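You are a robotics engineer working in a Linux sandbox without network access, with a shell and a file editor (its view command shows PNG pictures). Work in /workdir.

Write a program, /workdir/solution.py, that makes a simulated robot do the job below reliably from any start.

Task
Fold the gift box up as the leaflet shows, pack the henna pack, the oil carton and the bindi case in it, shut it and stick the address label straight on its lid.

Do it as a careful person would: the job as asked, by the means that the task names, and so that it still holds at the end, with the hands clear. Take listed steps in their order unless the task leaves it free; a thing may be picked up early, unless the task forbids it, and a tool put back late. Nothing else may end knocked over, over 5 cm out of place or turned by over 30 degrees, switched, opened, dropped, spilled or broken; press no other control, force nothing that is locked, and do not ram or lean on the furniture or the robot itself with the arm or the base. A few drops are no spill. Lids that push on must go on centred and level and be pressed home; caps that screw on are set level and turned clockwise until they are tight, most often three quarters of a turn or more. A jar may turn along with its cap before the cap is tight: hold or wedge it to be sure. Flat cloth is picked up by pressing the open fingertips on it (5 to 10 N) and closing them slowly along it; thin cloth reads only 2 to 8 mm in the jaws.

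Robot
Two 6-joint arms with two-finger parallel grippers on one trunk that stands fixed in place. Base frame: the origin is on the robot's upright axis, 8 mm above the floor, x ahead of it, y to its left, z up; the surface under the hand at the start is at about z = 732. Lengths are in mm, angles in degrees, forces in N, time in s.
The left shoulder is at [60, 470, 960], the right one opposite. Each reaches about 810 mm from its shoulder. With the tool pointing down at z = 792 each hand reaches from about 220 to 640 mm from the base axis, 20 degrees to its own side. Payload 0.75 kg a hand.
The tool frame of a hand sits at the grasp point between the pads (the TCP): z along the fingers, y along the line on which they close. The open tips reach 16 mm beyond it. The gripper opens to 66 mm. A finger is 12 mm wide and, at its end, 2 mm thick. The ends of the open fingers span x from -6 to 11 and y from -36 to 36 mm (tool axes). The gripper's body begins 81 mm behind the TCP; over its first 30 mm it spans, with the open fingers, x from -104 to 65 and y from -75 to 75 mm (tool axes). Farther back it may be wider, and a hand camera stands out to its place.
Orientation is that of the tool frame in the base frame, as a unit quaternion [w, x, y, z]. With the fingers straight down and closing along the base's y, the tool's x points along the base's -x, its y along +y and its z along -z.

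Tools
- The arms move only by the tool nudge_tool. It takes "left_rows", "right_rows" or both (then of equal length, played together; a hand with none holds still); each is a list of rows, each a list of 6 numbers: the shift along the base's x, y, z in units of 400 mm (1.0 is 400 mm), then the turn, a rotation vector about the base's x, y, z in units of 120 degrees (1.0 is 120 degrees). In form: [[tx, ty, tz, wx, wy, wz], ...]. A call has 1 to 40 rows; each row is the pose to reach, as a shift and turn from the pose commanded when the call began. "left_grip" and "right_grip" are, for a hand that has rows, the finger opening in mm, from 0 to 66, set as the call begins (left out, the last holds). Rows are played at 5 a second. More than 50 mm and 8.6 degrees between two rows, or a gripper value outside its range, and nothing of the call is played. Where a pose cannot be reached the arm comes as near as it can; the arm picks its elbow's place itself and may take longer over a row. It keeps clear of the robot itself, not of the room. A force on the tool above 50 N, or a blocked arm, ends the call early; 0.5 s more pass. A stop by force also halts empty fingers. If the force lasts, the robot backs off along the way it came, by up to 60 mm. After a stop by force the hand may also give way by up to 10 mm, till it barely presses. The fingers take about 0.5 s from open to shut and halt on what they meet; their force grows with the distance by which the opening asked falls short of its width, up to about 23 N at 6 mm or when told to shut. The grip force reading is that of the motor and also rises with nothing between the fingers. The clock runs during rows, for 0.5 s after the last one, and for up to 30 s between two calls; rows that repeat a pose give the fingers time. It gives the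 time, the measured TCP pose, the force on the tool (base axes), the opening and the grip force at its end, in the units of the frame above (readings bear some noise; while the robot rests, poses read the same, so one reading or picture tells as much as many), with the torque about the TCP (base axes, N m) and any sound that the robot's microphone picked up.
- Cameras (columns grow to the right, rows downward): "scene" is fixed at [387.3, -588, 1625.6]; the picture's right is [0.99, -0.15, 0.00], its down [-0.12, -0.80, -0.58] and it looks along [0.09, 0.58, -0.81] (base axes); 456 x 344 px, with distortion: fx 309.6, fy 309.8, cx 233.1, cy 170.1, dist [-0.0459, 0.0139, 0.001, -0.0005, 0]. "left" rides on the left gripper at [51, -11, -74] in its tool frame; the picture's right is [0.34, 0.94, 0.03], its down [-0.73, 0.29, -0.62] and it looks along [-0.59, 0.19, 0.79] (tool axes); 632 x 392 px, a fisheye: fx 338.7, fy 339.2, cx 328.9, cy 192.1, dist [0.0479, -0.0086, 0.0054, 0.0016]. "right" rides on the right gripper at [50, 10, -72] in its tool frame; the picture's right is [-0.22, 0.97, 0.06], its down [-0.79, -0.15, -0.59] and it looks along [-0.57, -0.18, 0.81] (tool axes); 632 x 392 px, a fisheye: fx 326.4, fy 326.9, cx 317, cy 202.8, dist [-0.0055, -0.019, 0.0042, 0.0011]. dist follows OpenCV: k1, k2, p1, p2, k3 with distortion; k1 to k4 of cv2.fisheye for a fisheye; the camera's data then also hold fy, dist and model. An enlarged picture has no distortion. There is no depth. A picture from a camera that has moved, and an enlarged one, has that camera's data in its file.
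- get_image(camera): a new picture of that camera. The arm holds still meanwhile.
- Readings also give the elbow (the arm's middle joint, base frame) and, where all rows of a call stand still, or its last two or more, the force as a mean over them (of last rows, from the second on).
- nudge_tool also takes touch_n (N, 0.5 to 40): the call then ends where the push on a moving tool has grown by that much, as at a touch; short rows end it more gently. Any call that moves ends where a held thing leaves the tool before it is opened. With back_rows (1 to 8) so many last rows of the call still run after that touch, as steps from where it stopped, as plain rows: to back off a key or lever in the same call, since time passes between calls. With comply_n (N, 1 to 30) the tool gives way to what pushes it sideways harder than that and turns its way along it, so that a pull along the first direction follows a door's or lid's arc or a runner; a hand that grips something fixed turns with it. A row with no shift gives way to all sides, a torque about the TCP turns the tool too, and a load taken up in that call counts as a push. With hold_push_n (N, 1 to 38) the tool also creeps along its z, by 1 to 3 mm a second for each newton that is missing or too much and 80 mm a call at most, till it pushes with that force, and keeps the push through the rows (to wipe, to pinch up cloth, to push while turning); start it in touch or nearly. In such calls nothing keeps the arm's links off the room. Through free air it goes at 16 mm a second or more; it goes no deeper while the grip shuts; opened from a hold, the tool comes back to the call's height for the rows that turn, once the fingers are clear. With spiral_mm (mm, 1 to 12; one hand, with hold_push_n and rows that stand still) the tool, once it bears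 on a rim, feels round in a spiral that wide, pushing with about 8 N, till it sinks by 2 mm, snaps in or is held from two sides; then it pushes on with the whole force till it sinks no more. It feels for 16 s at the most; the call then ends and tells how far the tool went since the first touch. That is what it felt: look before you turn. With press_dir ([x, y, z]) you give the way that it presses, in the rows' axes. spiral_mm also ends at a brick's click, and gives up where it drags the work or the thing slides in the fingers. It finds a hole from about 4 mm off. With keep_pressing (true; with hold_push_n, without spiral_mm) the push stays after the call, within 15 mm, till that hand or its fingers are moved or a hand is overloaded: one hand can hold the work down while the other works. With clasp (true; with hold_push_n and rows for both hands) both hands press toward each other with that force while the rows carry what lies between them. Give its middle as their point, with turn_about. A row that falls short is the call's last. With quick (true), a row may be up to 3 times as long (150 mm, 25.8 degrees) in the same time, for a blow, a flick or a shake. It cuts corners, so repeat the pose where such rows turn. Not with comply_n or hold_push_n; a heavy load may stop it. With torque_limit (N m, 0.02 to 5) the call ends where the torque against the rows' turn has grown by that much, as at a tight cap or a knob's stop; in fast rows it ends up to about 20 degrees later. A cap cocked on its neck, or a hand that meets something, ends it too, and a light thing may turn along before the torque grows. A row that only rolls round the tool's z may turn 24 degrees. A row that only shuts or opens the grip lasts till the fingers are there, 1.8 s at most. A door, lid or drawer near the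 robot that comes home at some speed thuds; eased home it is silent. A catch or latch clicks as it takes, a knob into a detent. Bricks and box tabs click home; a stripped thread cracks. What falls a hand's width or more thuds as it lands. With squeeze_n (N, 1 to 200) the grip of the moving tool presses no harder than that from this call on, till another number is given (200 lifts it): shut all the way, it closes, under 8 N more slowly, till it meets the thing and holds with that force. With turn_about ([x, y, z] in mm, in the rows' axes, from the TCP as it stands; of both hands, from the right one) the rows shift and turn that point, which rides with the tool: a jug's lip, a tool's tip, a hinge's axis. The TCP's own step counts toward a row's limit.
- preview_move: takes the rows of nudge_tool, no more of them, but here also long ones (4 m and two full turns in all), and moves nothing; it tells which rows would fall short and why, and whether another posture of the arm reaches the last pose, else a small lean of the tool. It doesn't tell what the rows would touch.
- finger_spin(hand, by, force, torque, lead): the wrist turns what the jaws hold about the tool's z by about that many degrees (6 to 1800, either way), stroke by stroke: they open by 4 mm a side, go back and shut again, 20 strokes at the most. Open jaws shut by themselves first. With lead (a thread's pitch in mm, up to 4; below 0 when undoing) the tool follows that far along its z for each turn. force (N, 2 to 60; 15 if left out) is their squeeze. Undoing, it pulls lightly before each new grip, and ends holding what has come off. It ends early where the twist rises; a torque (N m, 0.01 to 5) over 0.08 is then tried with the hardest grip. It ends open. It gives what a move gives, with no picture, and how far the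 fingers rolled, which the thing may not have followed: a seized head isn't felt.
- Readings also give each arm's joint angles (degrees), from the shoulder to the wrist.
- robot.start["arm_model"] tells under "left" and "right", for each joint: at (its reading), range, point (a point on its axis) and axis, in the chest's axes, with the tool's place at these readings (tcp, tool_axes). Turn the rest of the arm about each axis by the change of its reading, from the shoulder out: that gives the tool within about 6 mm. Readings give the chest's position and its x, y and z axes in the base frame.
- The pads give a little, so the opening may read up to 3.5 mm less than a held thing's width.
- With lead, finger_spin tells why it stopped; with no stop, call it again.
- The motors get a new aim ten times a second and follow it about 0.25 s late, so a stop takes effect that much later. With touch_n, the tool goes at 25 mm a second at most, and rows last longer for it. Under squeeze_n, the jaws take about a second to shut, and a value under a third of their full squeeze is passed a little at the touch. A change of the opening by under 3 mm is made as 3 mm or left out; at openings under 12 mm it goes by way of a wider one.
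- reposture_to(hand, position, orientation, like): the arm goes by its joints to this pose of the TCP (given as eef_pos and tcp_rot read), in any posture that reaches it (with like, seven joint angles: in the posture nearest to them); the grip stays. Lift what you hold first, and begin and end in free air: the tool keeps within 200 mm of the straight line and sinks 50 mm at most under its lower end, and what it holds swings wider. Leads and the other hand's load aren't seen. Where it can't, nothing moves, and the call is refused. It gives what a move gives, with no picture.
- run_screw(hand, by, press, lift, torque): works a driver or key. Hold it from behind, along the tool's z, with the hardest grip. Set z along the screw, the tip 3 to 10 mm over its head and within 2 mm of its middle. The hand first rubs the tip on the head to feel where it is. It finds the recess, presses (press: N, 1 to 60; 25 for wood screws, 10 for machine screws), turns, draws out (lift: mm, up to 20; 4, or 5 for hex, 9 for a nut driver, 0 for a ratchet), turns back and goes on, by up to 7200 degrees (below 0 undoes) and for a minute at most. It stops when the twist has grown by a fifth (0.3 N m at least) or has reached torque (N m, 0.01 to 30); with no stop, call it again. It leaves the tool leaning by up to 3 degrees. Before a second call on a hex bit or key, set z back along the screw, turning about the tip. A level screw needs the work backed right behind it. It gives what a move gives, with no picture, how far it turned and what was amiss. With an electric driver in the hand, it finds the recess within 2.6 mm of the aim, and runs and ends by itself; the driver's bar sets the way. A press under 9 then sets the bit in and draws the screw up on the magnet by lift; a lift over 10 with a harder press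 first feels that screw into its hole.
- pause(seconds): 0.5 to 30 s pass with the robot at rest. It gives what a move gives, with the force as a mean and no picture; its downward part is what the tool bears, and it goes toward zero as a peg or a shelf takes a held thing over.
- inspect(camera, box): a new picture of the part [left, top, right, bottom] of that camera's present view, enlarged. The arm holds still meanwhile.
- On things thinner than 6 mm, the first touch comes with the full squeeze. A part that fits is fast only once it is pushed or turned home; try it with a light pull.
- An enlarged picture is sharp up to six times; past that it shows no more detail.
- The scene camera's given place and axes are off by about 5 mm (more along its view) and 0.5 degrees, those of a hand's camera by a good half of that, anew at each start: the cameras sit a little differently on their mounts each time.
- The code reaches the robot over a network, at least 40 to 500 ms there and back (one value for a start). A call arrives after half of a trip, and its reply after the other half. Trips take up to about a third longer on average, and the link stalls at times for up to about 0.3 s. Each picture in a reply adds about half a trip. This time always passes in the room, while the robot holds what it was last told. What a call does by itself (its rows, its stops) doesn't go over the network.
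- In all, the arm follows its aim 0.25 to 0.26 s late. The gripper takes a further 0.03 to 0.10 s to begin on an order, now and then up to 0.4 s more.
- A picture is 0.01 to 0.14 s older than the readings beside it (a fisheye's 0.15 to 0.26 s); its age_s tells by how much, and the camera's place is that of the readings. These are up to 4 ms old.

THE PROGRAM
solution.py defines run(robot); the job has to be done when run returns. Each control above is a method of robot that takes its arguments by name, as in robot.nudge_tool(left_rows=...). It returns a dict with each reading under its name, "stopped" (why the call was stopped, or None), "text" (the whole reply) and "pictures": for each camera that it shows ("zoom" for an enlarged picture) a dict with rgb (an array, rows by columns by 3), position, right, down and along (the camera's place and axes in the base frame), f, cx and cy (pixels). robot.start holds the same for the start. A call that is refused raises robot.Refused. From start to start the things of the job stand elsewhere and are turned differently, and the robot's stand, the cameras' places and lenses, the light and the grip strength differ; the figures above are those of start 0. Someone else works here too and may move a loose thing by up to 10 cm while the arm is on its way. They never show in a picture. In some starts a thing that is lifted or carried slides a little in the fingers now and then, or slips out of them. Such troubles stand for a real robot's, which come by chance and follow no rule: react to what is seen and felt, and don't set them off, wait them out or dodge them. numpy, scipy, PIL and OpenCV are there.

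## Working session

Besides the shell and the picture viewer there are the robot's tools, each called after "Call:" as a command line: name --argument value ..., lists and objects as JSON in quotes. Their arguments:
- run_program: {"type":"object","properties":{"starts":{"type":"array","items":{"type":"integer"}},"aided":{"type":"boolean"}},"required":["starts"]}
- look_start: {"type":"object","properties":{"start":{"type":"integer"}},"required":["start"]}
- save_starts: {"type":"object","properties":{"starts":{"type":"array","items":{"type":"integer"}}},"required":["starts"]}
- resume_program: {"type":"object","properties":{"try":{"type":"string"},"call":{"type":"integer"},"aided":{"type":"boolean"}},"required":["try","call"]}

Start 0 reads:
clock: 0.0
left_eef_pos: [344.4, 292.0, 1033.8]
left_tcp_rot: [-0.009, 0.001, 1.0, 0.005]
left_contact_force: [-0.1, -0.4, -0.1]
left_ft_torque: [0.03, -0.03, 0.0]
left_width: 66.0
left_gripper_force: 0.0
left_joint angles: [32.1, -3.5, 0.0, 99.1, 0.0, 85.6, 31.9]
left_elbow: [94.9, 448.0, 1263.1]
right_eef_pos: [343.6, -73.0, 969.6]
right_tcp_rot: [-0.008, -0.004, 1.0, -0.01]
right_contact_force: [0.9, 0.5, 0.2]
right_ft_torque: [-0.01, 0.0, 0.02]
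right_width: 66.0
right_gripper_force: 0.1
right_joint angles: [54.4, 28.1, 0.0, 67.1, 0.1, 86.2, 54.0]
right_elbow: [172.9, -312.0, 1196.0]
chest position: [-0.1, -0.0, 960.0]
chest axes: [[1.0, -0.0001, 0.0], [0.0001, 1.0, 0.0], [0.0, 0.0, 1.0]]
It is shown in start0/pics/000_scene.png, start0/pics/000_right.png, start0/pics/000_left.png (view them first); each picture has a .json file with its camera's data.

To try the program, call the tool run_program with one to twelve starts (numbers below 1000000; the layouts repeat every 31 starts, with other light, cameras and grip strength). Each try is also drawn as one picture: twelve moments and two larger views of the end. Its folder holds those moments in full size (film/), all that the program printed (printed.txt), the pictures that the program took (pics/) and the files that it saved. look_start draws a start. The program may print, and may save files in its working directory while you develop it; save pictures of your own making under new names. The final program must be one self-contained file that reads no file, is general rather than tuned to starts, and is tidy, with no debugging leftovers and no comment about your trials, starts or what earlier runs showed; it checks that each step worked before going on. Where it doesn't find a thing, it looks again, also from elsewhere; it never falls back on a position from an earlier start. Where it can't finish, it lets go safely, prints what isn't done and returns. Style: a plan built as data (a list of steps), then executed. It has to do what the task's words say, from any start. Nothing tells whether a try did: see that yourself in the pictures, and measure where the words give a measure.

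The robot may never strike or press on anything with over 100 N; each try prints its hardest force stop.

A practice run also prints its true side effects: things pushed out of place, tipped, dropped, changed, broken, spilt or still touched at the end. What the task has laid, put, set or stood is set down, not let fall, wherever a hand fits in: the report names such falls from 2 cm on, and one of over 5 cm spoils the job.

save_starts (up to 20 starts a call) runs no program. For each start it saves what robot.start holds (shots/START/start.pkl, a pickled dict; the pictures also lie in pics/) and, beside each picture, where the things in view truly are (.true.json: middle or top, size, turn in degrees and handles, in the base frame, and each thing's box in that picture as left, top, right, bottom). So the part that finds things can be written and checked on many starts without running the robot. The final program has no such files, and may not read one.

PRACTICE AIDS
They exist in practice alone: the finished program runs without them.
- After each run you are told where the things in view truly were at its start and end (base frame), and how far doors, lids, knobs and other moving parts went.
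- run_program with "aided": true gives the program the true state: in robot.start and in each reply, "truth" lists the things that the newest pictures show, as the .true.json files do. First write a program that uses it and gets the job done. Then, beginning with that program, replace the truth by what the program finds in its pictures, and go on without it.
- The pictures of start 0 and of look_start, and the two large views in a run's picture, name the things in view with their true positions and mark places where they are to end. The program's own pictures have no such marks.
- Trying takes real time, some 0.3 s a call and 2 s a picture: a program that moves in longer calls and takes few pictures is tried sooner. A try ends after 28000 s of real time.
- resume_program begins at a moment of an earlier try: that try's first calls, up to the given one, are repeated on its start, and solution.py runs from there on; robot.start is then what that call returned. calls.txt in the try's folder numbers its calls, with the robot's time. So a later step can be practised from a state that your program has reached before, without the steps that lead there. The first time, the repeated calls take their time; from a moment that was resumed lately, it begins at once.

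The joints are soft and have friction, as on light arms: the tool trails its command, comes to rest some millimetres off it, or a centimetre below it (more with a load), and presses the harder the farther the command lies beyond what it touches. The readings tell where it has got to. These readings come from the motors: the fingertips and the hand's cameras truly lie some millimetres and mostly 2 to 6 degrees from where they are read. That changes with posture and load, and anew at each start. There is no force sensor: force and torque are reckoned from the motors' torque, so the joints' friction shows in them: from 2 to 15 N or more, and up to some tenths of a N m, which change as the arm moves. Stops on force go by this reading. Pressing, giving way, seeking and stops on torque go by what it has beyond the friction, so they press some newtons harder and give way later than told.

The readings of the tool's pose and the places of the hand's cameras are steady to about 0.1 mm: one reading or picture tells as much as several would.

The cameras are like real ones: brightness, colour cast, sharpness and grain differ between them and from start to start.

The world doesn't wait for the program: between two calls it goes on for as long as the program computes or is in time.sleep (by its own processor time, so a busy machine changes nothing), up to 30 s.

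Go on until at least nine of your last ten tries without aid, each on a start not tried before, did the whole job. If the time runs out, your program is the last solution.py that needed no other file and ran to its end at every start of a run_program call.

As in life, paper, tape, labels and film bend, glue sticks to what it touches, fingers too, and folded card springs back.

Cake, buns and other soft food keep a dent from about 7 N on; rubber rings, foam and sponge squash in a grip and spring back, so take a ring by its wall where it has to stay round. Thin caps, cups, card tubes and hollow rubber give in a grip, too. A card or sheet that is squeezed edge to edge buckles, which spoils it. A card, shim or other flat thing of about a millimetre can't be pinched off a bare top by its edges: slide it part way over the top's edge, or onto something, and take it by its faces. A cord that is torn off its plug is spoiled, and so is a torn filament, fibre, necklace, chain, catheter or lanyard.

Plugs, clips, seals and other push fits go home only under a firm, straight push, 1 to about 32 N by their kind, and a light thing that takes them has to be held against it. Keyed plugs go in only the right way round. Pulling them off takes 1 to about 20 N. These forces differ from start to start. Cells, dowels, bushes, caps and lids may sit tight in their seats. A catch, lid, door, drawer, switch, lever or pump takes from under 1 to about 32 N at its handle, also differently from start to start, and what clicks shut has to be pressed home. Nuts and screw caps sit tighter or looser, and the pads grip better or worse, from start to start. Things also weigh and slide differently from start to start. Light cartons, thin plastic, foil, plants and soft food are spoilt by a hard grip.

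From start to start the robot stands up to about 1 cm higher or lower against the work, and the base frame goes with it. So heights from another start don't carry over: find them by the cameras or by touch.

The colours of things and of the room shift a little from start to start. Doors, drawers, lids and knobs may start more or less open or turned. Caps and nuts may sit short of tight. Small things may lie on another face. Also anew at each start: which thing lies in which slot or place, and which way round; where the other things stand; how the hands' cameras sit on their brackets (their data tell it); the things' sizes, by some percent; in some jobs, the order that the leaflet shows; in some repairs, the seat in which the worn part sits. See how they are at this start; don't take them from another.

```bash
cd /workdir; ls -laR . | head -50; cat start0/pics/*.json; nproc; free -g; python3 -c "import cv2, scipy, numpy; print(cv2.__version__, scipy.__version__, numpy.__version__)"; pip list 2>/dev/null
```

```text
.:
total 16
drwxr-xr-x  4 agent agent 4096 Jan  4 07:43 .
drwxr-xr-x 22 root  root  4096 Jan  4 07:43 ..
drwxr-xr-x  2 agent agent 4096 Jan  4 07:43 pics
drwxr-xr-x  3 agent agent 4096 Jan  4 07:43 start0

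./pics:
total 8
drwxr-xr-x 2 agent agent 4096 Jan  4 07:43 .
drwxr-xr-x 4 agent agent 4096 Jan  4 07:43 ..

./start0:
total 12
drwxr-xr-x 3 agent agent 4096 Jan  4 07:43 .
drwxr-xr-x 4 agent agent 4096 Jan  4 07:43 ..
drwxr-xr-x 2 agent agent 4096 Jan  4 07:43 pics

./start0/pics:
total 856
drwxr-xr-x 2 agent agent   4096 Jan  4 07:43 .
drwxr-xr-x 3 agent agent   4096 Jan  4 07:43 ..
-rw-r--r-- 1 agent agent    270 Jan  1  1970 000_left.json
-rw-r--r-- 1 agent agent 306471 Jan  1  1970 000_left.png
-rw-r--r-- 1 agent agent    273 Jan  1  1970 000_right.json
-rw-r--r-- 1 agent agent 323430 Jan  1  1970 000_right.png
-rw-r--r-- 1 agent agent    273 Jan  1  1970 000_scene.json
-rw-r--r-- 1 agent agent 223337 Jan  1  1970 000_scene.png
{"position": [294.8, 279.9, 1108.1], "right": [-0.3405, 0.9401, -0.017], "down": [0.7438, 0.2804, 0.6068], "along": [0.5751, 0.194, -0.7947], "f": 338.7, "cx": 328.9, "cy": 192.1, "fy": 339.2, "dist": [0.0479, -0.0086, 0.0054, 0.0016], "model": "fisheye", "age_s": 0.25}{"position": [294.1, -62.3, 1042.2], "right": [0.2141, 0.9736, -0.0797], "down": [0.8046, -0.1295, 0.5795], "along": [0.5539, -0.1882, -0.811], "f": 326.4, "cx": 317.0, "cy": 202.8, "fy": 326.9, "dist": [-0.0055, -0.019, 0.0042, 0.0011], "model": "fisheye", "age_s": 0.239}{"position": [387.3, -588.0, 1625.6], "right": [0.9882, -0.1535, 0.0], "down": [-0.1245, -0.8014, -0.585], "along": [0.0898, 0.5781, -0.811], "f": 309.6, "cx": 233.1, "cy": 170.1, "fy": 309.8, "dist": [-0.0459, 0.0139, 0.001, -0.0005, 0], "model": "radial", "age_s": 0.107}2
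               total        used        free      shared  buff/cache   available
Mem:               3           0           3           0           0           3
Swap:              0           0           0
4.12.0 1.16.1 2.3.5
```

View /workdir/start0/pics/000_scene.png

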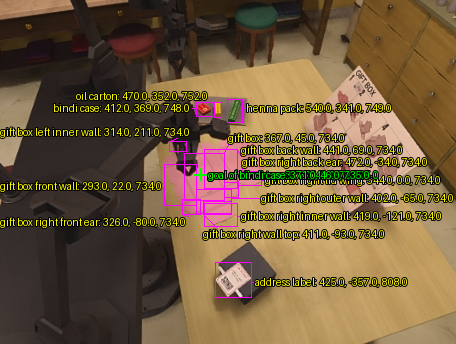

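View /workdir/start0/pics/000_right.png

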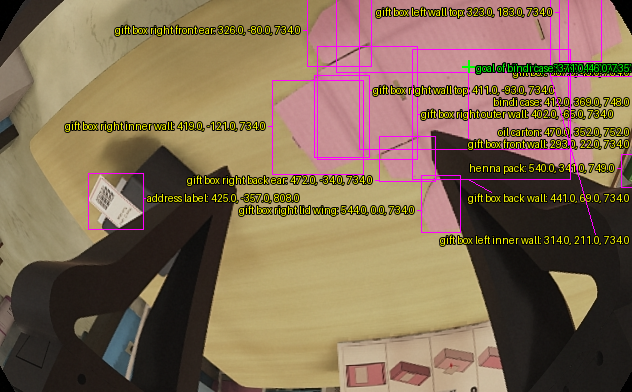

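View /workdir/start0/pics/000_left.png

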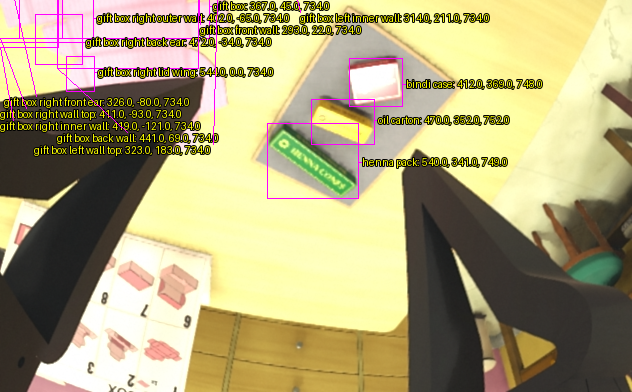

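Call:
save_starts --starts '[0,1,2,3,4,5,6,7,8,9,10,11,12,13,14,15,16,17,18,19]'

```text
shots/0: start.pkl, pics/000_scene.true.json, pics/000_right.true.json, pics/000_left.true.json
shots/1: start.pkl, pics/000_scene.true.json, pics/000_right.true.json, pics/000_left.true.json
shots/2: start.pkl, pics/000_scene.true.json, pics/000_right.true.json, pics/000_left.true.json
shots/3: start.pkl, pics/000_scene.true.json, pics/000_right.true.json, pics/000_left.true.json
shots/4: start.pkl, pics/000_scene.true.json, pics/000_right.true.json, pics/000_left.true.json
shots/5: start.pkl, pics/000_scene.true.json, pics/000_right.true.json, pics/000_left.true.json
shots/6: start.pkl, pics/000_scene.true.json, pics/000_right.true.json, pics/000_left.true.json
shots/7: start.pkl, pics/000_scene.true.json, pics/000_right.true.json, pics/000_left.true.json
shots/8: start.pkl, pics/000_scene.true.json, pics/000_right.true.json, pics/000_left.true.json
shots/9: start.pkl, pics/000_scene.true.json, pics/000_right.true.json, pics/000_left.true.json
shots/10: start.pkl, pics/000_scene.true.json, pics/000_right.true.json, pics/000_left.true.json
shots/11: start.pkl, pics/000_scene.true.json, pics/000_right.true.json, pics/000_left.true.json
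shots/12: start.pkl, pics/000_scene.true.json, pics/000_right.true.json, pics/000_left.true.json
shots/13: start.pkl, pics/000_scene.true.json, pics/000_right.true.json, pics/000_left.true.json
shots/14: start.pkl, pics/000_scene.true.json, pics/000_right.true.json, pics/000_left.true.json
shots/15: start.pkl, pics/000_scene.true.json, pics/000_right.true.json, pics/000_left.true.json
shots/16: start.pkl, pics/000_scene.true.json, pics/000_right.true.json, pics/000_left.true.json
shots/17: start.pkl, pics/000_scene.true.json, pics/000_right.true.json, pics/000_left.true.json
shots/18: start.pkl, pics/000_scene.true.json, pics/000_right.true.json, pics/000_left.true.json
shots/19: start.pkl, pics/000_scene.true.json, pics/000_right.true.json, pics/000_left.true.json
```

```bash
cd /workdir; ls shots shots/0 shots/0/pics; cat shots/0/pics/*scene*.true.json
```

```text
shots:
0
1
10
11
12
13
14
15
16
17
18
19
2
3
4
5
6
7
8
9

shots/0:
pics
start.pkl

shots/0/pics:
000_left.json
000_left.png
000_left.true.json
000_right.json
000_right.png
000_right.true.json
000_scene.json
000_scene.png
000_scene.true.json
{"time_s": 0.0, "things": [{"name": "gift box", "centre": [367.0, 45.0, 734.0], "size": [176.0, 103.0, 3.0], "yaw": -72.0, "tilt": 0, "foot_top_z": [732.0, 735.0], "box": [184, 153, 224, 200]}, {"name": "henna pack", "centre": [540.0, 341.0, 749.0], "size": [125.0, 30.0, 17.0], "yaw": 67.0, "tilt": 0, "foot_top_z": [740.0, 757.0], "box": [227, 99, 242, 122]}, {"name": "gift box inside", "top": [371.0, 46.0, 735.0], "size": [132.0, 76.0], "yaw": -72.0}, {"name": "oil carton", "centre": [470.0, 352.0, 752.0], "size": [68.0, 23.0, 23.0], "yaw": 85.0, "tilt": 0, "foot_top_z": [740.0, 763.0], "box": [214, 102, 221, 117]}, {"name": "bindi case", "centre": [412.0, 369.0, 748.0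], "size": [53.0, 42.0, 16.0], "yaw": 121.0, "tilt": 0, "foot_top_z": [740.0, 756.0], "box": [196, 102, 211, 116]}, {"name": "address label", "centre": [425.0, -357.0, 808.0], "size": [55.0, 78.0, 0.0], "yaw": -62.0, "tilt": 0, "foot_top_z": [807.0, 808.0], "box": [215, 262, 251, 297]}, {"name": "gift box right front ear", "centre": [326.0, -80.0, 734.0], "handles": [[335.0, -96.0, 734.0]], "moves": "turns", "axis": [-0.95, -0.3, 0.0], "pivot": [317.0, -60.0, 734.0], "now": -0.0, "shut_open": [90.0, 0.0], "box": [182, 199, 200, 214]}, {"name": "gift box right outer wall", "centre": [402.0, -65.0, 734.0], "moves": "turns", "axis": [-0.95, -0.3, 0.0], "pivot": [393.0, -39.0, 734.0], "now": -0.0, "shut_open": [90.0, 0.0], "box": [196, 189, 231, 213]}, {"name": "gift box right wall top", "centre": [411.0, -93.0, 734.0], "moves": "turns", "axis": [-0.95, -0.3, 0.0], "pivot": [410.0, -90.0, 734.0], "now": -0.0, "shut_open": [90.0, 0.0], "box": [203, 201, 231, 214]}, {"name": "gift box right inner wall", "centre": [419.0, -121.0, 734.0], "handles": [[425.0, -138.0, 734.0]], "moves": "turns", "axis": [-0.95, -0.3, 0.0], "pivot": [412.0, -96.0, 734.0], "now": -0.0, "shut_open": [90.0, 0.0], "box": [204, 203, 237, 226]}, {"name": "gift box front wall", "centre": [293.0, 22.0, 734.0], "moves": "turns", "axis": [-0.3, 0.95, 0.0], "pivot": [318.0, 29.0, 734.0], "now": 0.0, "shut_open": [90.0, 0.0], "box": [164, 164, 196, 205]}, {"name": "gift box right back ear", "centre": [472.0, -34.0, 734.0], "handles": [[474.0, -52.0, 734.0]], "moves": "turns", "axis": [-0.95, -0.3, 0.0], "pivot": [468.0, -12.0, 734.0], "now": 0.0, "shut_open": [90.0, 0.0], "box": [224, 182, 238, 197]}, {"name": "gift box back wall", "centre": [441.0, 69.0, 734.0], "moves": "turns", "axis": [0.3, -0.95, 0.0], "pivot":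 [416.0, 61.0, 734.0], "now": -0.0, "shut_open": [90.0, 0.0], "box": [204, 149, 237, 188]}, {"name": "gift box left inner wall", "centre": [314.0, 211.0, 734.0], "handles": [[309.0, 228.0, 734.0]], "moves": "turns", "axis": [0.95, 0.3, 0.0], "pivot": [322.0, 186.0, 734.0], "now": -0.0, "shut_open": [90.0, 0.0], "box": [169, 141, 186, 151]}, {"name": "gift box right lid wing", "centre": [544.0, 0.0, 734.0], "handles": [[559.0, -13.0, 734.0]], "moves": "turns", "axis": [-0.95, -0.3, 0.0], "pivot": [536.0, 18.0, 734.0], "now": 0.0, "shut_open": [90.0, 0.0], "box": [237, 171, 261, 185]}, {"name": "gift box left wall top", "centre": [323.0, 183.0, 734.0], "moves": "turns", "axis": [0.95, 0.3, 0.0], "pivot": [324.0, 180.0, 734.0], "now": -0.0, "shut_open": [90.0, 0.0]}]}
```

```bash
cd /workdir; cat > show.py <<'E'
import json,sys
for s in sys.argv[1:]:
    seen={}
    for c in ['scene','left','right']:
        for t in json.load(open(f'shots/{s}/pics/000_{c}.true.json'))['things']:
            t.pop('box',None); seen[t['name']]=t
    print('---',s)
    for k in sorted(seen): print(seen[k])
E
python3 show.py 0 1 2 3; python3 -c "
import pickle
d=pickle.load(open('shots/0/start.pkl','rb'))
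for k,v in d.items():
    if k!='pictures': print(k,v)
print({k:[kk for kk in v] for k,v in d['pictures'].items()})
"
python3 -c "
from PIL import Image
W=Image.new('RGB',(456*4,344*3))
for i in range(12):
    W.paste(Image.open(f'shots/{i}/pics/000_scene.png'),(456*(i%4),344*(i//4)))
W.save('pics/m.png')
Image.open('shots/0/pics/000_scene.png').resize((456*3,344*3),Image.LANCZOS).save('pics/s0.png')
"
```

```text
--- 0
{'name': 'address label', 'centre': [425.0, -357.0, 808.0], 'size': [55.0, 78.0, 0.0], 'yaw': -62.0, 'tilt': 0, 'foot_top_z': [807.0, 808.0]}
{'name': 'bindi case', 'centre': [412.0, 369.0, 748.0], 'size': [53.0, 42.0, 16.0], 'yaw': 121.0, 'tilt': 0, 'foot_top_z': [740.0, 756.0]}
{'name': 'gift box', 'centre': [367.0, 45.0, 734.0], 'size': [176.0, 103.0, 3.0], 'yaw': -72.0, 'tilt': 0, 'foot_top_z': [732.0, 735.0]}
{'name': 'gift box back wall', 'centre': [441.0, 69.0, 734.0], 'moves': 'turns', 'axis': [0.3, -0.95, 0.0], 'pivot': [416.0, 61.0, 734.0], 'now': -0.0, 'shut_open': [90.0, 0.0]}
{'name': 'gift box front wall', 'centre': [293.0, 22.0, 734.0], 'moves': 'turns', 'axis': [-0.3, 0.95, 0.0], 'pivot': [318.0, 29.0, 734.0], 'now': 0.0, 'shut_open': [90.0, 0.0]}
{'name': 'gift box inside', 'top': [371.0, 46.0, 735.0], 'size': [132.0, 76.0], 'yaw': -72.0}
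{'name': 'gift box left inner wall', 'centre': [314.0, 211.0, 734.0], 'handles': [[309.0, 228.0, 734.0]], 'moves': 'turns', 'axis': [0.95, 0.3, 0.0], 'pivot': [322.0, 186.0, 734.0], 'now': -0.0, 'shut_open': [90.0, 0.0]}
{'name': 'gift box left wall top', 'centre': [323.0, 183.0, 734.0], 'moves': 'turns', 'axis': [0.95, 0.3, 0.0], 'pivot': [324.0, 180.0, 734.0], 'now': -0.0, 'shut_open': [90.0, 0.0]}
{'name': 'gift box right back ear', 'centre': [472.0, -34.0, 734.0], 'handles': [[474.0, -52.0, 734.0]], 'moves': 'turns', 'axis': [-0.95, -0.3, 0.0], 'pivot': [468.0, -12.0, 734.0], 'now': 0.0, 'shut_open': [90.0, 0.0]}
{'name': 'gift box right front ear', 'centre': [326.0, -80.0, 734.0], 'handles': [[335.0, -96.0, 734.0]], 'moves': 'turns', 'axis': [-0.95, -0.3, 0.0], 'pivot': [317.0, -60.0, 734.0], 'now': -0.0, 'shut_open': [90.0, 0.0]}
{'name': 'gift box right inner wall', 'centre': [419.0, -121.0, 734.0], 'handles': [[425.0, -138.0, 734.0]], 'moves': 'turns', 'axis': [-0.95, -0.3, 0.0], 'pivot': [412.0, -96.0, 734.0], 'now': -0.0, 'shut_open': [90.0, 0.0]}
{'name': 'gift box right lid wing', 'centre': [544.0, 0.0, 734.0], 'handles': [[559.0, -13.0, 734.0]], 'moves': 'turns', 'axis': [-0.95, -0.3, 0.0], 'pivot': [536.0, 18.0, 734.0], 'now': 0.0, 'shut_open': [90.0, 0.0]}
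{'name': 'gift box right outer wall', 'centre': [402.0, -65.0, 734.0], 'moves': 'turns', 'axis': [-0.95, -0.3, 0.0], 'pivot': [393.0, -39.0, 734.0], 'now': -0.0, 'shut_open': [90.0, 0.0]}
{'name': 'gift box right wall top', 'centre': [411.0, -93.0, 734.0], 'moves': 'turns', 'axis': [-0.95, -0.3, 0.0], 'pivot': [410.0, -90.0, 734.0], 'now': -0.0, 'shut_open': [90.0, 0.0]}
{'name': 'henna pack', 'centre': [540.0, 341.0, 749.0], 'size': [125.0, 30.0, 17.0], 'yaw': 67.0, 'tilt': 0, 'foot_top_z': [740.0, 757.0]}
{'name': 'oil carton', 'centre': [470.0, 352.0, 752.0], 'size': [68.0, 23.0, 23.0], 'yaw': 85.0, 'tilt': 0, 'foot_top_z': [740.0, 763.0]}
--- 1
{'name': 'address label', 'centre': [411.0, -401.0, 818.0], 'size': [55.0, 78.0, 0.0], 'yaw': -70.0, 'tilt': 0, 'foot_top_z': [818.0, 819.0]}
{'name': 'bindi case', 'centre': [511.0, 272.0, 759.0], 'size': [53.0, 43.0, 17.0], 'yaw': 57.0, 'tilt': 0, 'foot_top_z': [751.0, 768.0]}
{'name': 'gift box', 'centre': [384.0, 35.0, 745.0], 'size': [176.0, 103.0, 3.0], 'yaw': -93.0, 'tilt': 0, 'foot_top_z': [743.0, 746.0]}
{'name': 'gift box front wall', 'centre': [306.0, 39.0, 745.0], 'moves': 'turns', 'axis': [0.06, 1.0, 0.0], 'pivot': [332.0, 37.0, 745.0], 'now': 0.0, 'shut_open': [90.0, 0.0]}
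{'name': 'gift box inside', 'top': [388.0, 34.0, 746.0], 'size': [132.0, 76.0], 'yaw': -93.0}
{'name': 'gift box left back ear', 'centre': [466.0, 137.0, 745.0], 'handles': [[463.0, 155.0, 745.0]], 'moves': 'turns', 'axis': [1.0, -0.06, 0.0], 'pivot': [467.0, 115.0, 745.0], 'now': 0.0, 'shut_open': [90.0, 0.0]}
{'name': 'gift box left front ear', 'centre': [313.0, 146.0, 745.0], 'handles': [[318.0, 163.0, 745.0]], 'moves': 'turns', 'axis': [1.0, -0.06, 0.0], 'pivot': [310.0, 124.0, 745.0], 'now': -0.0, 'shut_open': [90.0, 0.0]}
{'name': 'gift box left inner wall', 'centre': [394.0, 208.0, 745.0], 'handles': [[395.0, 226.0, 745.0]], 'moves': 'turns', 'axis': [1.0, -0.06, 0.0], 'pivot': [392.0, 182.0, 745.0], 'now': -0.0, 'shut_open': [90.0, 0.0]}
{'name': 'gift box left outer wall', 'centre': [390.0, 149.0, 745.0], 'moves': 'turns', 'axis': [1.0, -0.06, 0.0], 'pivot': [389.0, 123.0, 745.0], 'now': -0.0, 'shut_open': [90.0, 0.0]}
{'name': 'gift box left wall top', 'centre': [392.0, 179.0, 745.0], 'moves': 'turns', 'axis': [1.0, -0.06, 0.0], 'pivot': [392.0, 176.0, 745.0], 'now': -0.0, 'shut_open': [90.0, 0.0]}
{'name': 'gift box right front ear', 'centre': [301.0, -68.0, 745.0], 'handles': [[304.0, -86.0, 745.0]], 'moves': 'turns', 'axis': [-1.0, 0.06, 0.0], 'pivot': [300.0, -46.0, 745.0], 'now': -0.0, 'shut_open': [90.0, 0.0]}
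{'name': 'gift box right inner wall', 'centre': [374.0, -139.0, 745.0], 'handles': [[373.0, -157.0, 745.0]], 'moves': 'turns', 'axis': [-1.0, 0.06, 0.0], 'pivot': [375.0, -113.0, 745.0], 'now': -0.0, 'shut_open': [90.0, 0.0]}
{'name': 'gift box right outer wall', 'centre': [377.0, -80.0, 745.0], 'moves': 'turns', 'axis': [-1.0, 0.06, 0.0], 'pivot': [379.0, -54.0, 745.0], 'now': -0.0, 'shut_open': [90.0, 0.0]}
{'name': 'gift box right wall top', 'centre': [376.0, -110.0, 745.0], 'moves': 'turns', 'axis': [-1.0, 0.06, 0.0], 'pivot': [376.0, -107.0, 745.0], 'now': -0.0, 'shut_open': [90.0, 0.0]}
{'name': 'henna pack', 'centre': [612.0, 349.0, 759.0], 'size': [125.0, 30.0, 17.0], 'yaw': 135.0, 'tilt': 0, 'foot_top_z': [751.0, 768.0]}
{'name': 'oil carton', 'centre': [575.0, 295.0, 761.0], 'size': [66.0, 22.0, 21.0], 'yaw': 101.0, 'tilt': 0, 'foot_top_z': [751.0, 772.0]}
--- 2
{'name': 'address label', 'centre': [319.0, -390.0, 808.0], 'size': [55.0, 78.0, 0.0], 'yaw': -98.0, 'tilt': 0, 'foot_top_z': [807.0, 809.0]}
{'name': 'bindi case', 'centre': [383.0, 272.0, 748.0], 'size': [50.0, 40.0, 15.0], 'yaw': -21.0, 'tilt': 0, 'foot_top_z': [740.0, 755.0]}
{'name': 'gift board', 'centre': [457.0, 234.0, 737.0], 'size': [157.0, 249.0, 8.0], 'yaw': -110.0, 'tilt': 0, 'foot_top_z': [733.0, 740.0]}
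{'name': 'gift box', 'centre': [312.0, -44.0, 734.0], 'size': [176.0, 103.0, 3.0], 'yaw': -92.0, 'tilt': 0, 'foot_top_z': [733.0, 736.0]}
{'name': 'gift box back wall', 'centre': [391.0, -47.0, 734.0], 'moves': 'turns', 'axis': [-0.04, -1.0, 0.0], 'pivot': [364.0, -46.0, 734.0], 'now': -0.0, 'shut_open': [90.0, 0.0]}
{'name': 'gift box front wall', 'centre': [235.0, -42.0, 734.0], 'moves': 'turns', 'axis': [0.04, 1.0, 0.0], 'pivot': [261.0, -42.0, 734.0], 'now': 0.0, 'shut_open': [90.0, 0.0]}
{'name': 'gift box inside', 'top': [316.0, -44.0, 736.0], 'size': [132.0, 76.0], 'yaw': -92.0}
{'name': 'gift box left back ear', 'centre': [393.0, 60.0, 734.0], 'handles': [[390.0, 77.0, 734.0]], 'moves': 'turns', 'axis': [1.0, -0.04, 0.0], 'pivot': [394.0, 38.0, 734.0], 'now': 0.0, 'shut_open': [90.0, 0.0]}
{'name': 'gift box left front ear', 'centre': [240.0, 66.0, 734.0], 'handles': [[244.0, 83.0, 734.0]], 'moves': 'turns', 'axis': [1.0, -0.04, 0.0], 'pivot': [237.0, 43.0, 734.0], 'now': -0.0, 'shut_open': [90.0, 0.0]}
{'name': 'gift box left inner wall', 'centre': [319.0, 129.0, 734.0], 'handles': [[319.0, 148.0, 734.0]], 'moves': 'turns', 'axis': [1.0, -0.04, 0.0], 'pivot': [318.0, 104.0, 734.0], 'now': -0.0, 'shut_open': [90.0, 0.0]}
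{'name': 'gift box left lid wing', 'centre': [471.0, 46.0, 734.0], 'handles': [[482.0, 63.0, 734.0]], 'moves': 'turns', 'axis': [1.0, -0.04, 0.0], 'pivot': [468.0, 27.0, 734.0], 'now': 0.0, 'shut_open': [90.0, 0.0]}
{'name': 'gift box left outer wall', 'centre': [317.0, 71.0, 734.0], 'moves': 'turns', 'axis': [1.0, -0.04, 0.0], 'pivot': [316.0, 44.0, 734.0], 'now': -0.0, 'shut_open': [90.0, 0.0]}
{'name': 'gift box left wall top', 'centre': [318.0, 100.0, 734.0], 'moves': 'turns', 'axis': [1.0, -0.04, 0.0], 'pivot': [318.0, 97.0, 734.0], 'now': -0.0, 'shut_open': [90.0, 0.0]}
{'name': 'gift box lid', 'centre': [467.0, -50.0, 734.0], 'moves': 'turns', 'axis': [-0.04, -1.0, 0.0], 'pivot': [417.0, -48.0, 734.0], 'now': -0.0, 'shut_open': [90.0, 0.0]}
{'name': 'henna pack', 'centre': [542.0, 218.0, 749.0], 'size': [125.0, 30.0, 17.0], 'yaw': 53.0, 'tilt': 0, 'foot_top_z': [740.0, 757.0]}
{'name': 'oil carton', 'centre': [458.0, 249.0, 752.0], 'size': [67.0, 23.0, 23.0], 'yaw': 137.0, 'tilt': 0, 'foot_top_z': [740.0, 764.0]}
--- 3
{'name': 'address label', 'centre': [296.0, -378.0, 820.0], 'size': [55.0, 78.0, 0.0], 'yaw': -118.0, 'tilt': 0, 'foot_top_z': [819.0, 821.0]}
{'name': 'bindi case', 'centre': [530.0, 274.0, 760.0], 'size': [52.0, 42.0, 16.0], 'yaw': -108.0, 'tilt': 0, 'foot_top_z': [752.0, 768.0]}
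{'name': 'gift box', 'centre': [294.0, -52.0, 746.0], 'size': [176.0, 103.0, 3.0], 'yaw': -97.0, 'tilt': 0, 'foot_top_z': [745.0, 748.0]}
{'name': 'gift box back wall', 'centre': [372.0, -61.0, 746.0], 'moves': 'turns', 'axis': [-0.12, -0.99, 0.0], 'pivot': [345.0, -58.0, 746.0], 'now': -0.0, 'shut_open': [90.0, 0.0]}
{'name': 'gift box front wall', 'centre': [217.0, -43.0, 746.0], 'moves': 'turns', 'axis': [0.12, 0.99, 0.0], 'pivot': [243.0, -46.0, 746.0], 'now': 0.0, 'shut_open': [90.0, 0.0]}
{'name': 'gift box inside', 'top': [298.0, -52.0, 748.0], 'size': [132.0, 76.0], 'yaw': -97.0}
{'name': 'gift box left inner wall', 'centre': [314.0, 121.0, 746.0], 'handles': [[317.0, 139.0, 746.0]], 'moves': 'turns', 'axis': [0.99, -0.12, 0.0], 'pivot': [311.0, 95.0, 746.0], 'now': -0.0, 'shut_open': [90.0, 0.0]}
{'name': 'gift box left wall top', 'centre': [311.0, 92.0, 746.0], 'moves': 'turns', 'axis': [0.99, -0.12, 0.0], 'pivot': [311.0, 88.0, 746.0], 'now': -0.0, 'shut_open': [90.0, 0.0]}
{'name': 'gift box right back ear', 'centre': [358.0, -167.0, 746.0], 'handles': [[352.0, -184.0, 746.0]], 'moves': 'turns', 'axis': [-0.99, 0.12, 0.0], 'pivot': [362.0, -146.0, 746.0], 'now': 0.0, 'shut_open': [90.0, 0.0]}
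{'name': 'gift box right front ear', 'centre': [206.0, -150.0, 746.0], 'handles': [[207.0, -167.0, 746.0]], 'moves': 'turns', 'axis': [-0.99, 0.12, 0.0], 'pivot': [206.0, -127.0, 746.0], 'now': -0.0, 'shut_open': [90.0, 0.0]}
{'name': 'gift box right inner wall', 'centre': [274.0, -225.0, 746.0], 'handles': [[272.0, -243.0, 746.0]], 'moves': 'turns', 'axis': [-0.99, 0.12, 0.0], 'pivot': [277.0, -199.0, 746.0], 'now': -0.0, 'shut_open': [90.0, 0.0]}
{'name': 'gift box right lid wing', 'centre': [437.0, -166.0, 746.0], 'handles': [[446.0, -184.0, 746.0]], 'moves': 'turns', 'axis': [-0.99, 0.12, 0.0], 'pivot': [437.0, -146.0, 746.0], 'now': 0.0, 'shut_open': [90.0, 0.0]}
{'name': 'gift box right outer wall', 'centre': [281.0, -166.0, 746.0], 'moves': 'turns', 'axis': [-0.99, 0.12, 0.0], 'pivot': [284.0, -140.0, 746.0], 'now': -0.0, 'shut_open': [90.0, 0.0]}
{'name': 'gift box right wall top', 'centre': [277.0, -196.0, 746.0], 'moves': 'turns', 'axis': [-0.99, 0.12, 0.0], 'pivot': [278.0, -192.0, 746.0], 'now': -0.0, 'shut_open': [90.0, 0.0]}
{'name': 'henna pack', 'centre': [625.0, 145.0, 761.0], 'size': [125.0, 30.0, 17.0], 'yaw': -146.0, 'tilt': 0, 'foot_top_z': [752.0, 769.0]}
{'name': 'oil carton', 'centre': [584.0, 219.0, 764.0], 'size': [69.0, 24.0, 23.0], 'yaw': 1.0, 'tilt': 0, 'foot_top_z': [752.0, 775.0]}
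stopped None
text clock: 0.0
left_eef_pos: [344.4, 292.0, 1033.8]
left_tcp_rot: [-0.009, 0.001, 1.0, 0.005]
left_contact_force: [-0.1, -0.4, -0.1]
left_ft_torque: [0.03, -0.03, 0.0]
left_width: 66.0
left_gripper_force: 0.0
left_joint angles: [32.1, -3.5, 0.0, 99.1, 0.0, 85.6, 31.9]
left_elbow: [94.9, 448.0, 1263.1]
right_eef_pos: [343.6, -73.0, 969.6]
right_tcp_rot: [-0.008, -0.004, 1.0, -0.01]
right_contact_force: [0.9, 0.5, 0.2]
right_ft_torque: [-0.01, 0.0, 0.02]
right_width: 66.0
right_gripper_force: 0.1
right_joint angles: [54.4, 28.1, 0.0, 67.1, 0.1, 86.2, 54.0]
right_elbow: [172.9, -312.0, 1196.0]
chest position: [-0.1, -0.0, 960.0]
chest axes: [[1.0, -0.0001, 0.0], [0.0001, 1.0, 0.0], [0.0, 0.0, 1.0]]
clock 0.0
left_eef_pos [344.4, 292.0, 1033.8]
left_tcp_rot [-0.009, 0.001, 1.0, 0.005]
left_contact_force [-0.1, -0.4, -0.1]
left_ft_torque [0.03, -0.03, 0.0]
left_width 66.0
left_gripper_force 0.0
left_joint angles [32.1, -3.5, 0.0, 99.1, 0.0, 85.6, 31.9]
left_elbow [94.9, 448.0, 1263.1]
right_eef_pos [343.6, -73.0, 969.6]
right_tcp_rot [-0.008, -0.004, 1.0, -0.01]
right_contact_force [0.9, 0.5, 0.2]
right_ft_torque [-0.01, 0.0, 0.02]
right_width 66.0
right_gripper_force 0.1
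right_joint angles [54.4, 28.1, 0.0, 67.1, 0.1, 86.2, 54.0]
right_elbow [172.9, -312.0, 1196.0]
chest position [-0.1, -0.0, 960.0]
chest axes [[1.0, -0.0001, 0.0], [0.0001, 1.0, 0.0], [0.0, 0.0, 1.0]]
arm_model {'left': {'at': [32.05, -3.5, 0.0, 99.14, 0.02, 85.6, 31.95], 'range': [[-175.0, 175.0], [-104.0, 70.0], [0.0, 0.0], [2.0, 178.0], [-175.0, 175.0], [-105.0, 126.0], [-175.0, 175.0]], 'point': [[60.0, 470.0, -48.1], [60.0, 470.0, 0.0], [60.0, 470.0, 0.0], [94.8, 448.2, 303.1], [263.5, 342.6, 283.4], [347.9, 289.7, 273.6], [345.9, 290.9, 168.9]], 'axis': [[0.0, 0.0, -1.0], [0.5307, 0.8476, 0.0], [0.0, 0.0, 0.0], [0.5307, 0.8476, 0.0], [-0.8435, 0.5281, 0.0983], [0.5306, 0.8476, -0.0004], [0.0186, -0.0111, 0.9998]], 'slides': [False, False, False, False, False, False, False], 'tcp': [344.3, 292.0, 73.9], 'tool_axes': [[-0.9998, 0.0009, 0.0178], [0.0011, 0.9999, 0.0111], [-0.0178, 0.0111, -0.9998]]}, 'right': {'at': [54.45, 28.14, 0.0, 67.07, 0.08, 86.23, 54.03], 'range': [[-175.0, 175.0], [-104.0, 70.0], [0.0, 0.0], [2.0, 178.0], [-175.0, 175.0], [-105.0, 126.0], [-175.0, 175.0]], 'point': [[60.0, -470.0, -48.0], [60.0, -470.0, 0.0], [60.0, -470.0, 0.0], [172.8, -312.2, 236.5], [288.6, -150.1, 218.3], [346.5, -69.1, 209.2], [344.9, -71.2, 104.5]], 'axis': [[0.0, 0.0, 1.0], [-0.8136, 0.5814, 0.0], [0.0, 0.0, 0.0], [-0.8136, 0.5814, 0.0], [0.579, 0.8102, -0.0908], [-0.8135, 0.5815, 0.0014], [-0.0158, -0.0197, -0.9997]], 'slides': [False, False, False, False, False, False, False], 'tcp': [343.4, -73.0, 9.5], 'tool_axes': [[-0.9999, -0.0062, 0.0151], [-0.0065, 0.9998, -0.0196], [-0.015, -0.0197, -0.9997]]}}
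{'scene': ['position', 'right', 'down', 'along', 'f', 'cx', 'cy', 'fy', 'dist', 'model', 'age_s', 'rgb'], 'right': ['position', 'right', 'down', 'along', 'f', 'cx', 'cy', 'fy', 'dist', 'model', 'age_s', 'rgb'], 'left': ['position', 'right', 'down', 'along', 'f', 'cx', 'cy', 'fy', 'dist', 'model', 'age_s', 'rgb']}
```

View /workdir/pics/m.png

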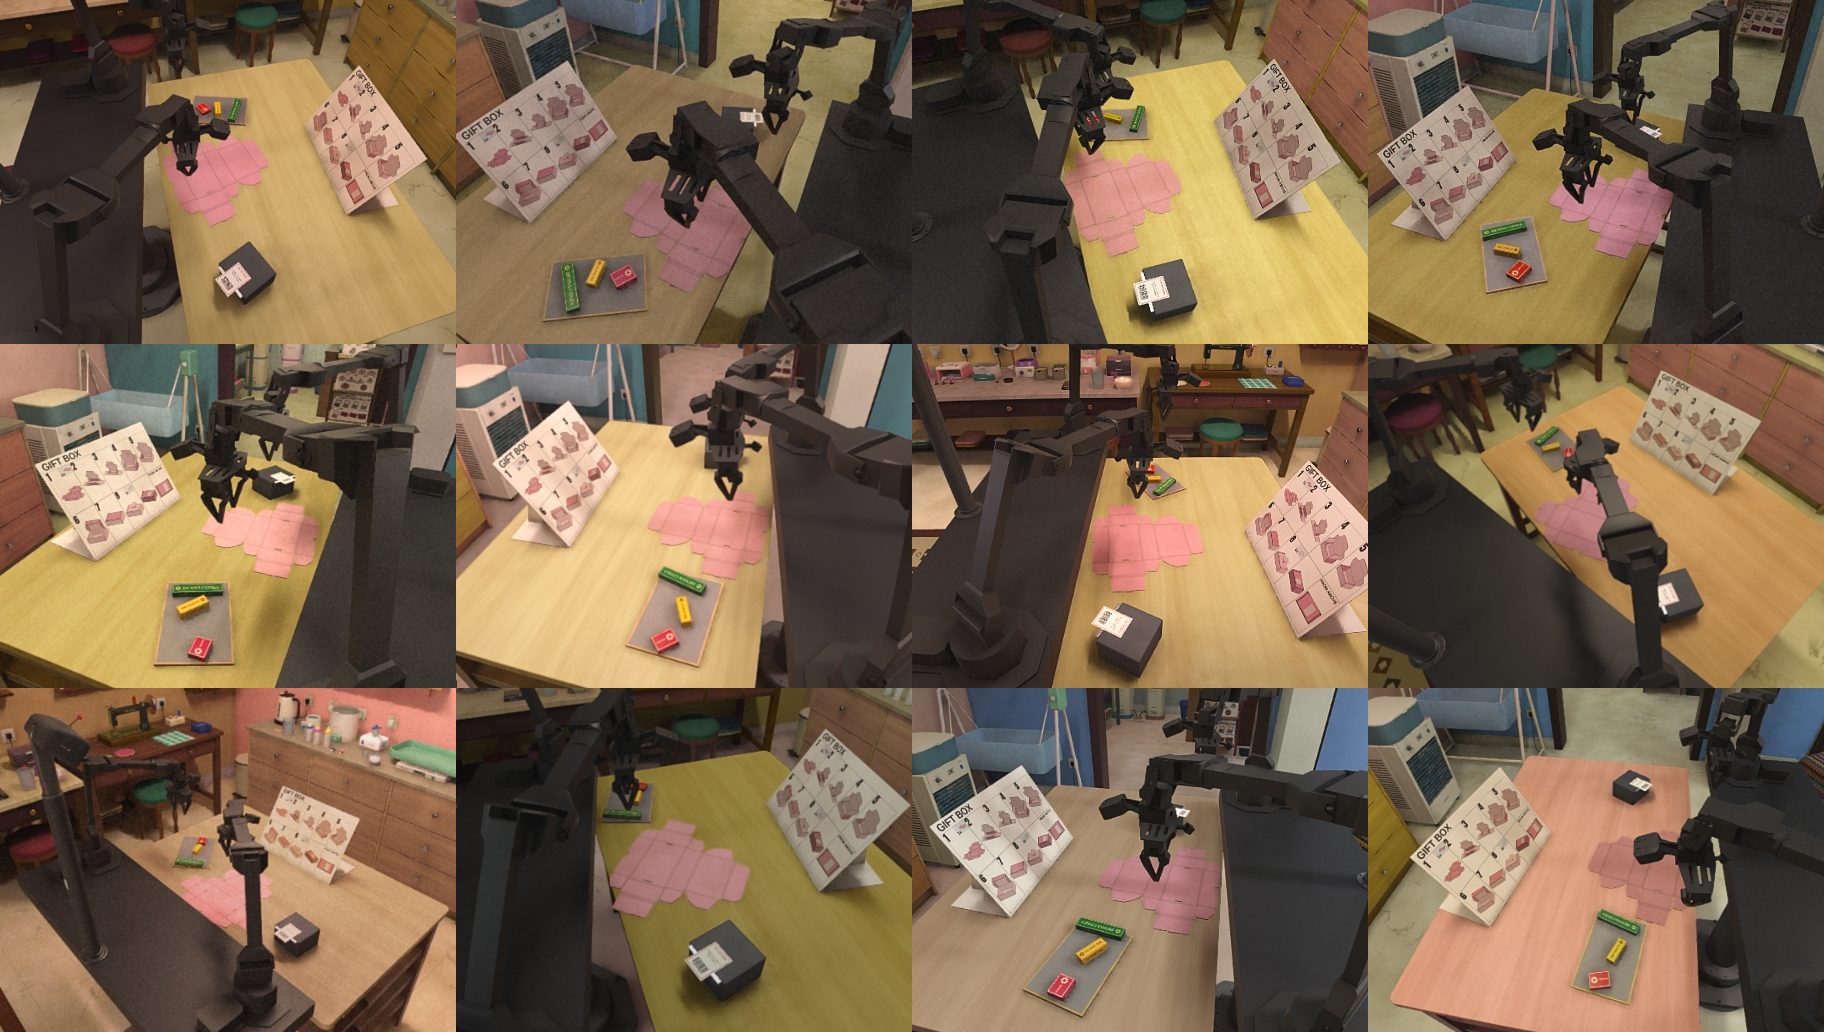

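View /workdir/pics/s0.png

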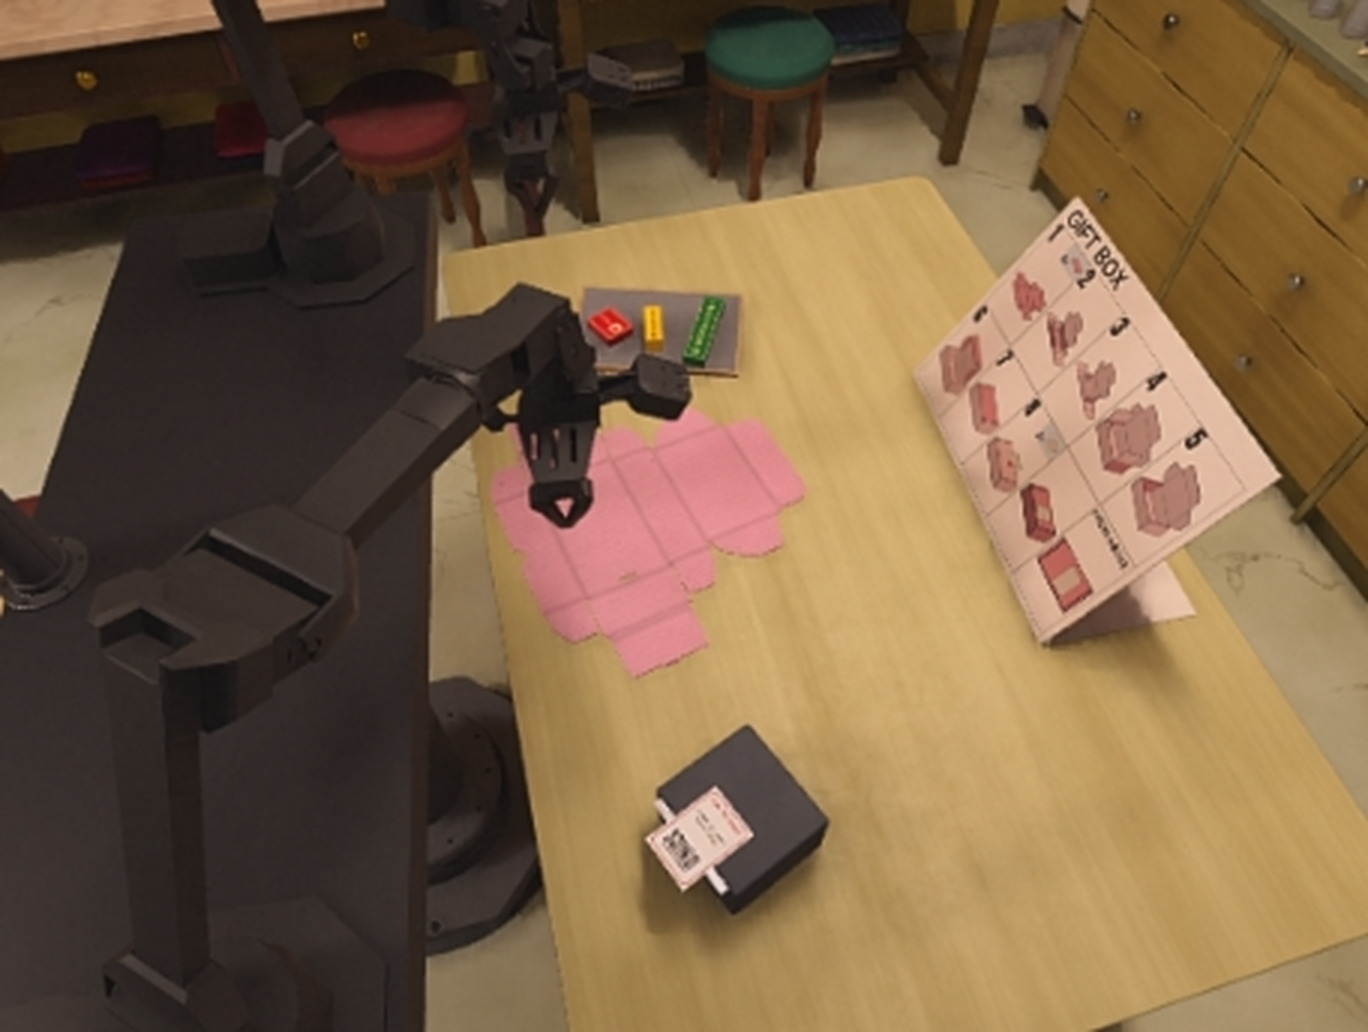

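```bash
mkdir -p /workdir/dev; cd /workdir; cat > dev/base0.py <<'E'
import numpy as np, pickle, json
from scipy.spatial.transform import Rotation as Rot, Slerp
def Rq(q): return Rot.from_quat([q[1],q[2],q[3],q[0]])
DOWN=Rot.from_matrix([[-1,0,0],[0,1,0],[0,0,-1]])
def rx(a): return Rot.from_euler('x',a,degrees=True)
def ry(a): return Rot.from_euler('y',a,degrees=True)
def rz(a): return Rot.from_euler('z',a,degrees=True)
class B:
    def __init__(s,robot):
        s.r=robot; s.last=robot.start
        s.cmd={h:(np.array(robot.start[h+'_eef_pos'],float),Rq(robot.start[h+'_tcp_rot'])) for h in('left','right')}
    def go(s,left=None,right=None,step=40,astep=8,hold=0,**kw):
        tg={h:t for h,t in(('left',left),('right',right)) if t is not None}
        n=1
        for h,(p,R) in tg.items():
            p0,R0=s.cmd[h]
            n=max(n,int(np.ceil(np.linalg.norm(np.array(p)-p0)/step)),int(np.ceil(np.degrees((R*R0.inv()).magnitude())/astep)))
        for h,(p,R) in tg.items():
            p0,R0=s.cmd[h]; d=(np.array(p)-p0)/400; w=np.degrees((R*R0.inv()).as_rotvec())/120
            kw[h+'_rows']=[[float(x) for x in np.r_[d,w]*min(1,(i+1)/n)] for i in range(n+hold)]
            s.cmd[h]=(np.array(p,float),R)
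        s.last=o=s.r.nudge_tool(**kw)
        for h in tg:
            print(h,'cmd',s.cmd[h][0].round(1),'got',o[h+'_eef_pos'],'rerr',np.degrees((Rq(o[h+'_tcp_rot'])*s.cmd[h][1].inv()).as_rotvec()).round(1),'F',o[h+'_contact_force'],o['stopped'])
        return o
E
cat dev/base0.py > solution.py; cat >> solution.py <<'E'
def run(robot):
    b=B(robot)
    o=b.go(left=([400,250,1000],rz(-10)*ry(-40)*DOWN),right=([350,-250,1000],rz(20)*ry(-35)*DOWN))
    print(o['text']); print(o.keys(), o['pictures'].keys())
    o=robot.get_image(camera='scene'); print(o['text']); print(json.dumps(o.get('truth')))
    o=robot.inspect(camera='scene',box=[150,120,280,240]); print(o['text'])
    o=robot.inspect(camera='scene',box=[200,235,290,315]); print(o['text'])
    o=b.go(left=([560,100,930],rz(-5)*ry(-40)*DOWN))
    o=robot.get_image(camera='left')
    for bx in ([130,0,330,200],[300,0,500,200],[130,170,330,370],[300,170,500,370]):
        o=robot.inspect(camera='left',box=bx)
    o=b.go(left=([400,100,950],rz(0)*ry(25)*DOWN))
    o=robot.get_image(camera='left');print(json.dumps(o.get('truth')))
E
```

```text
(no output)
```

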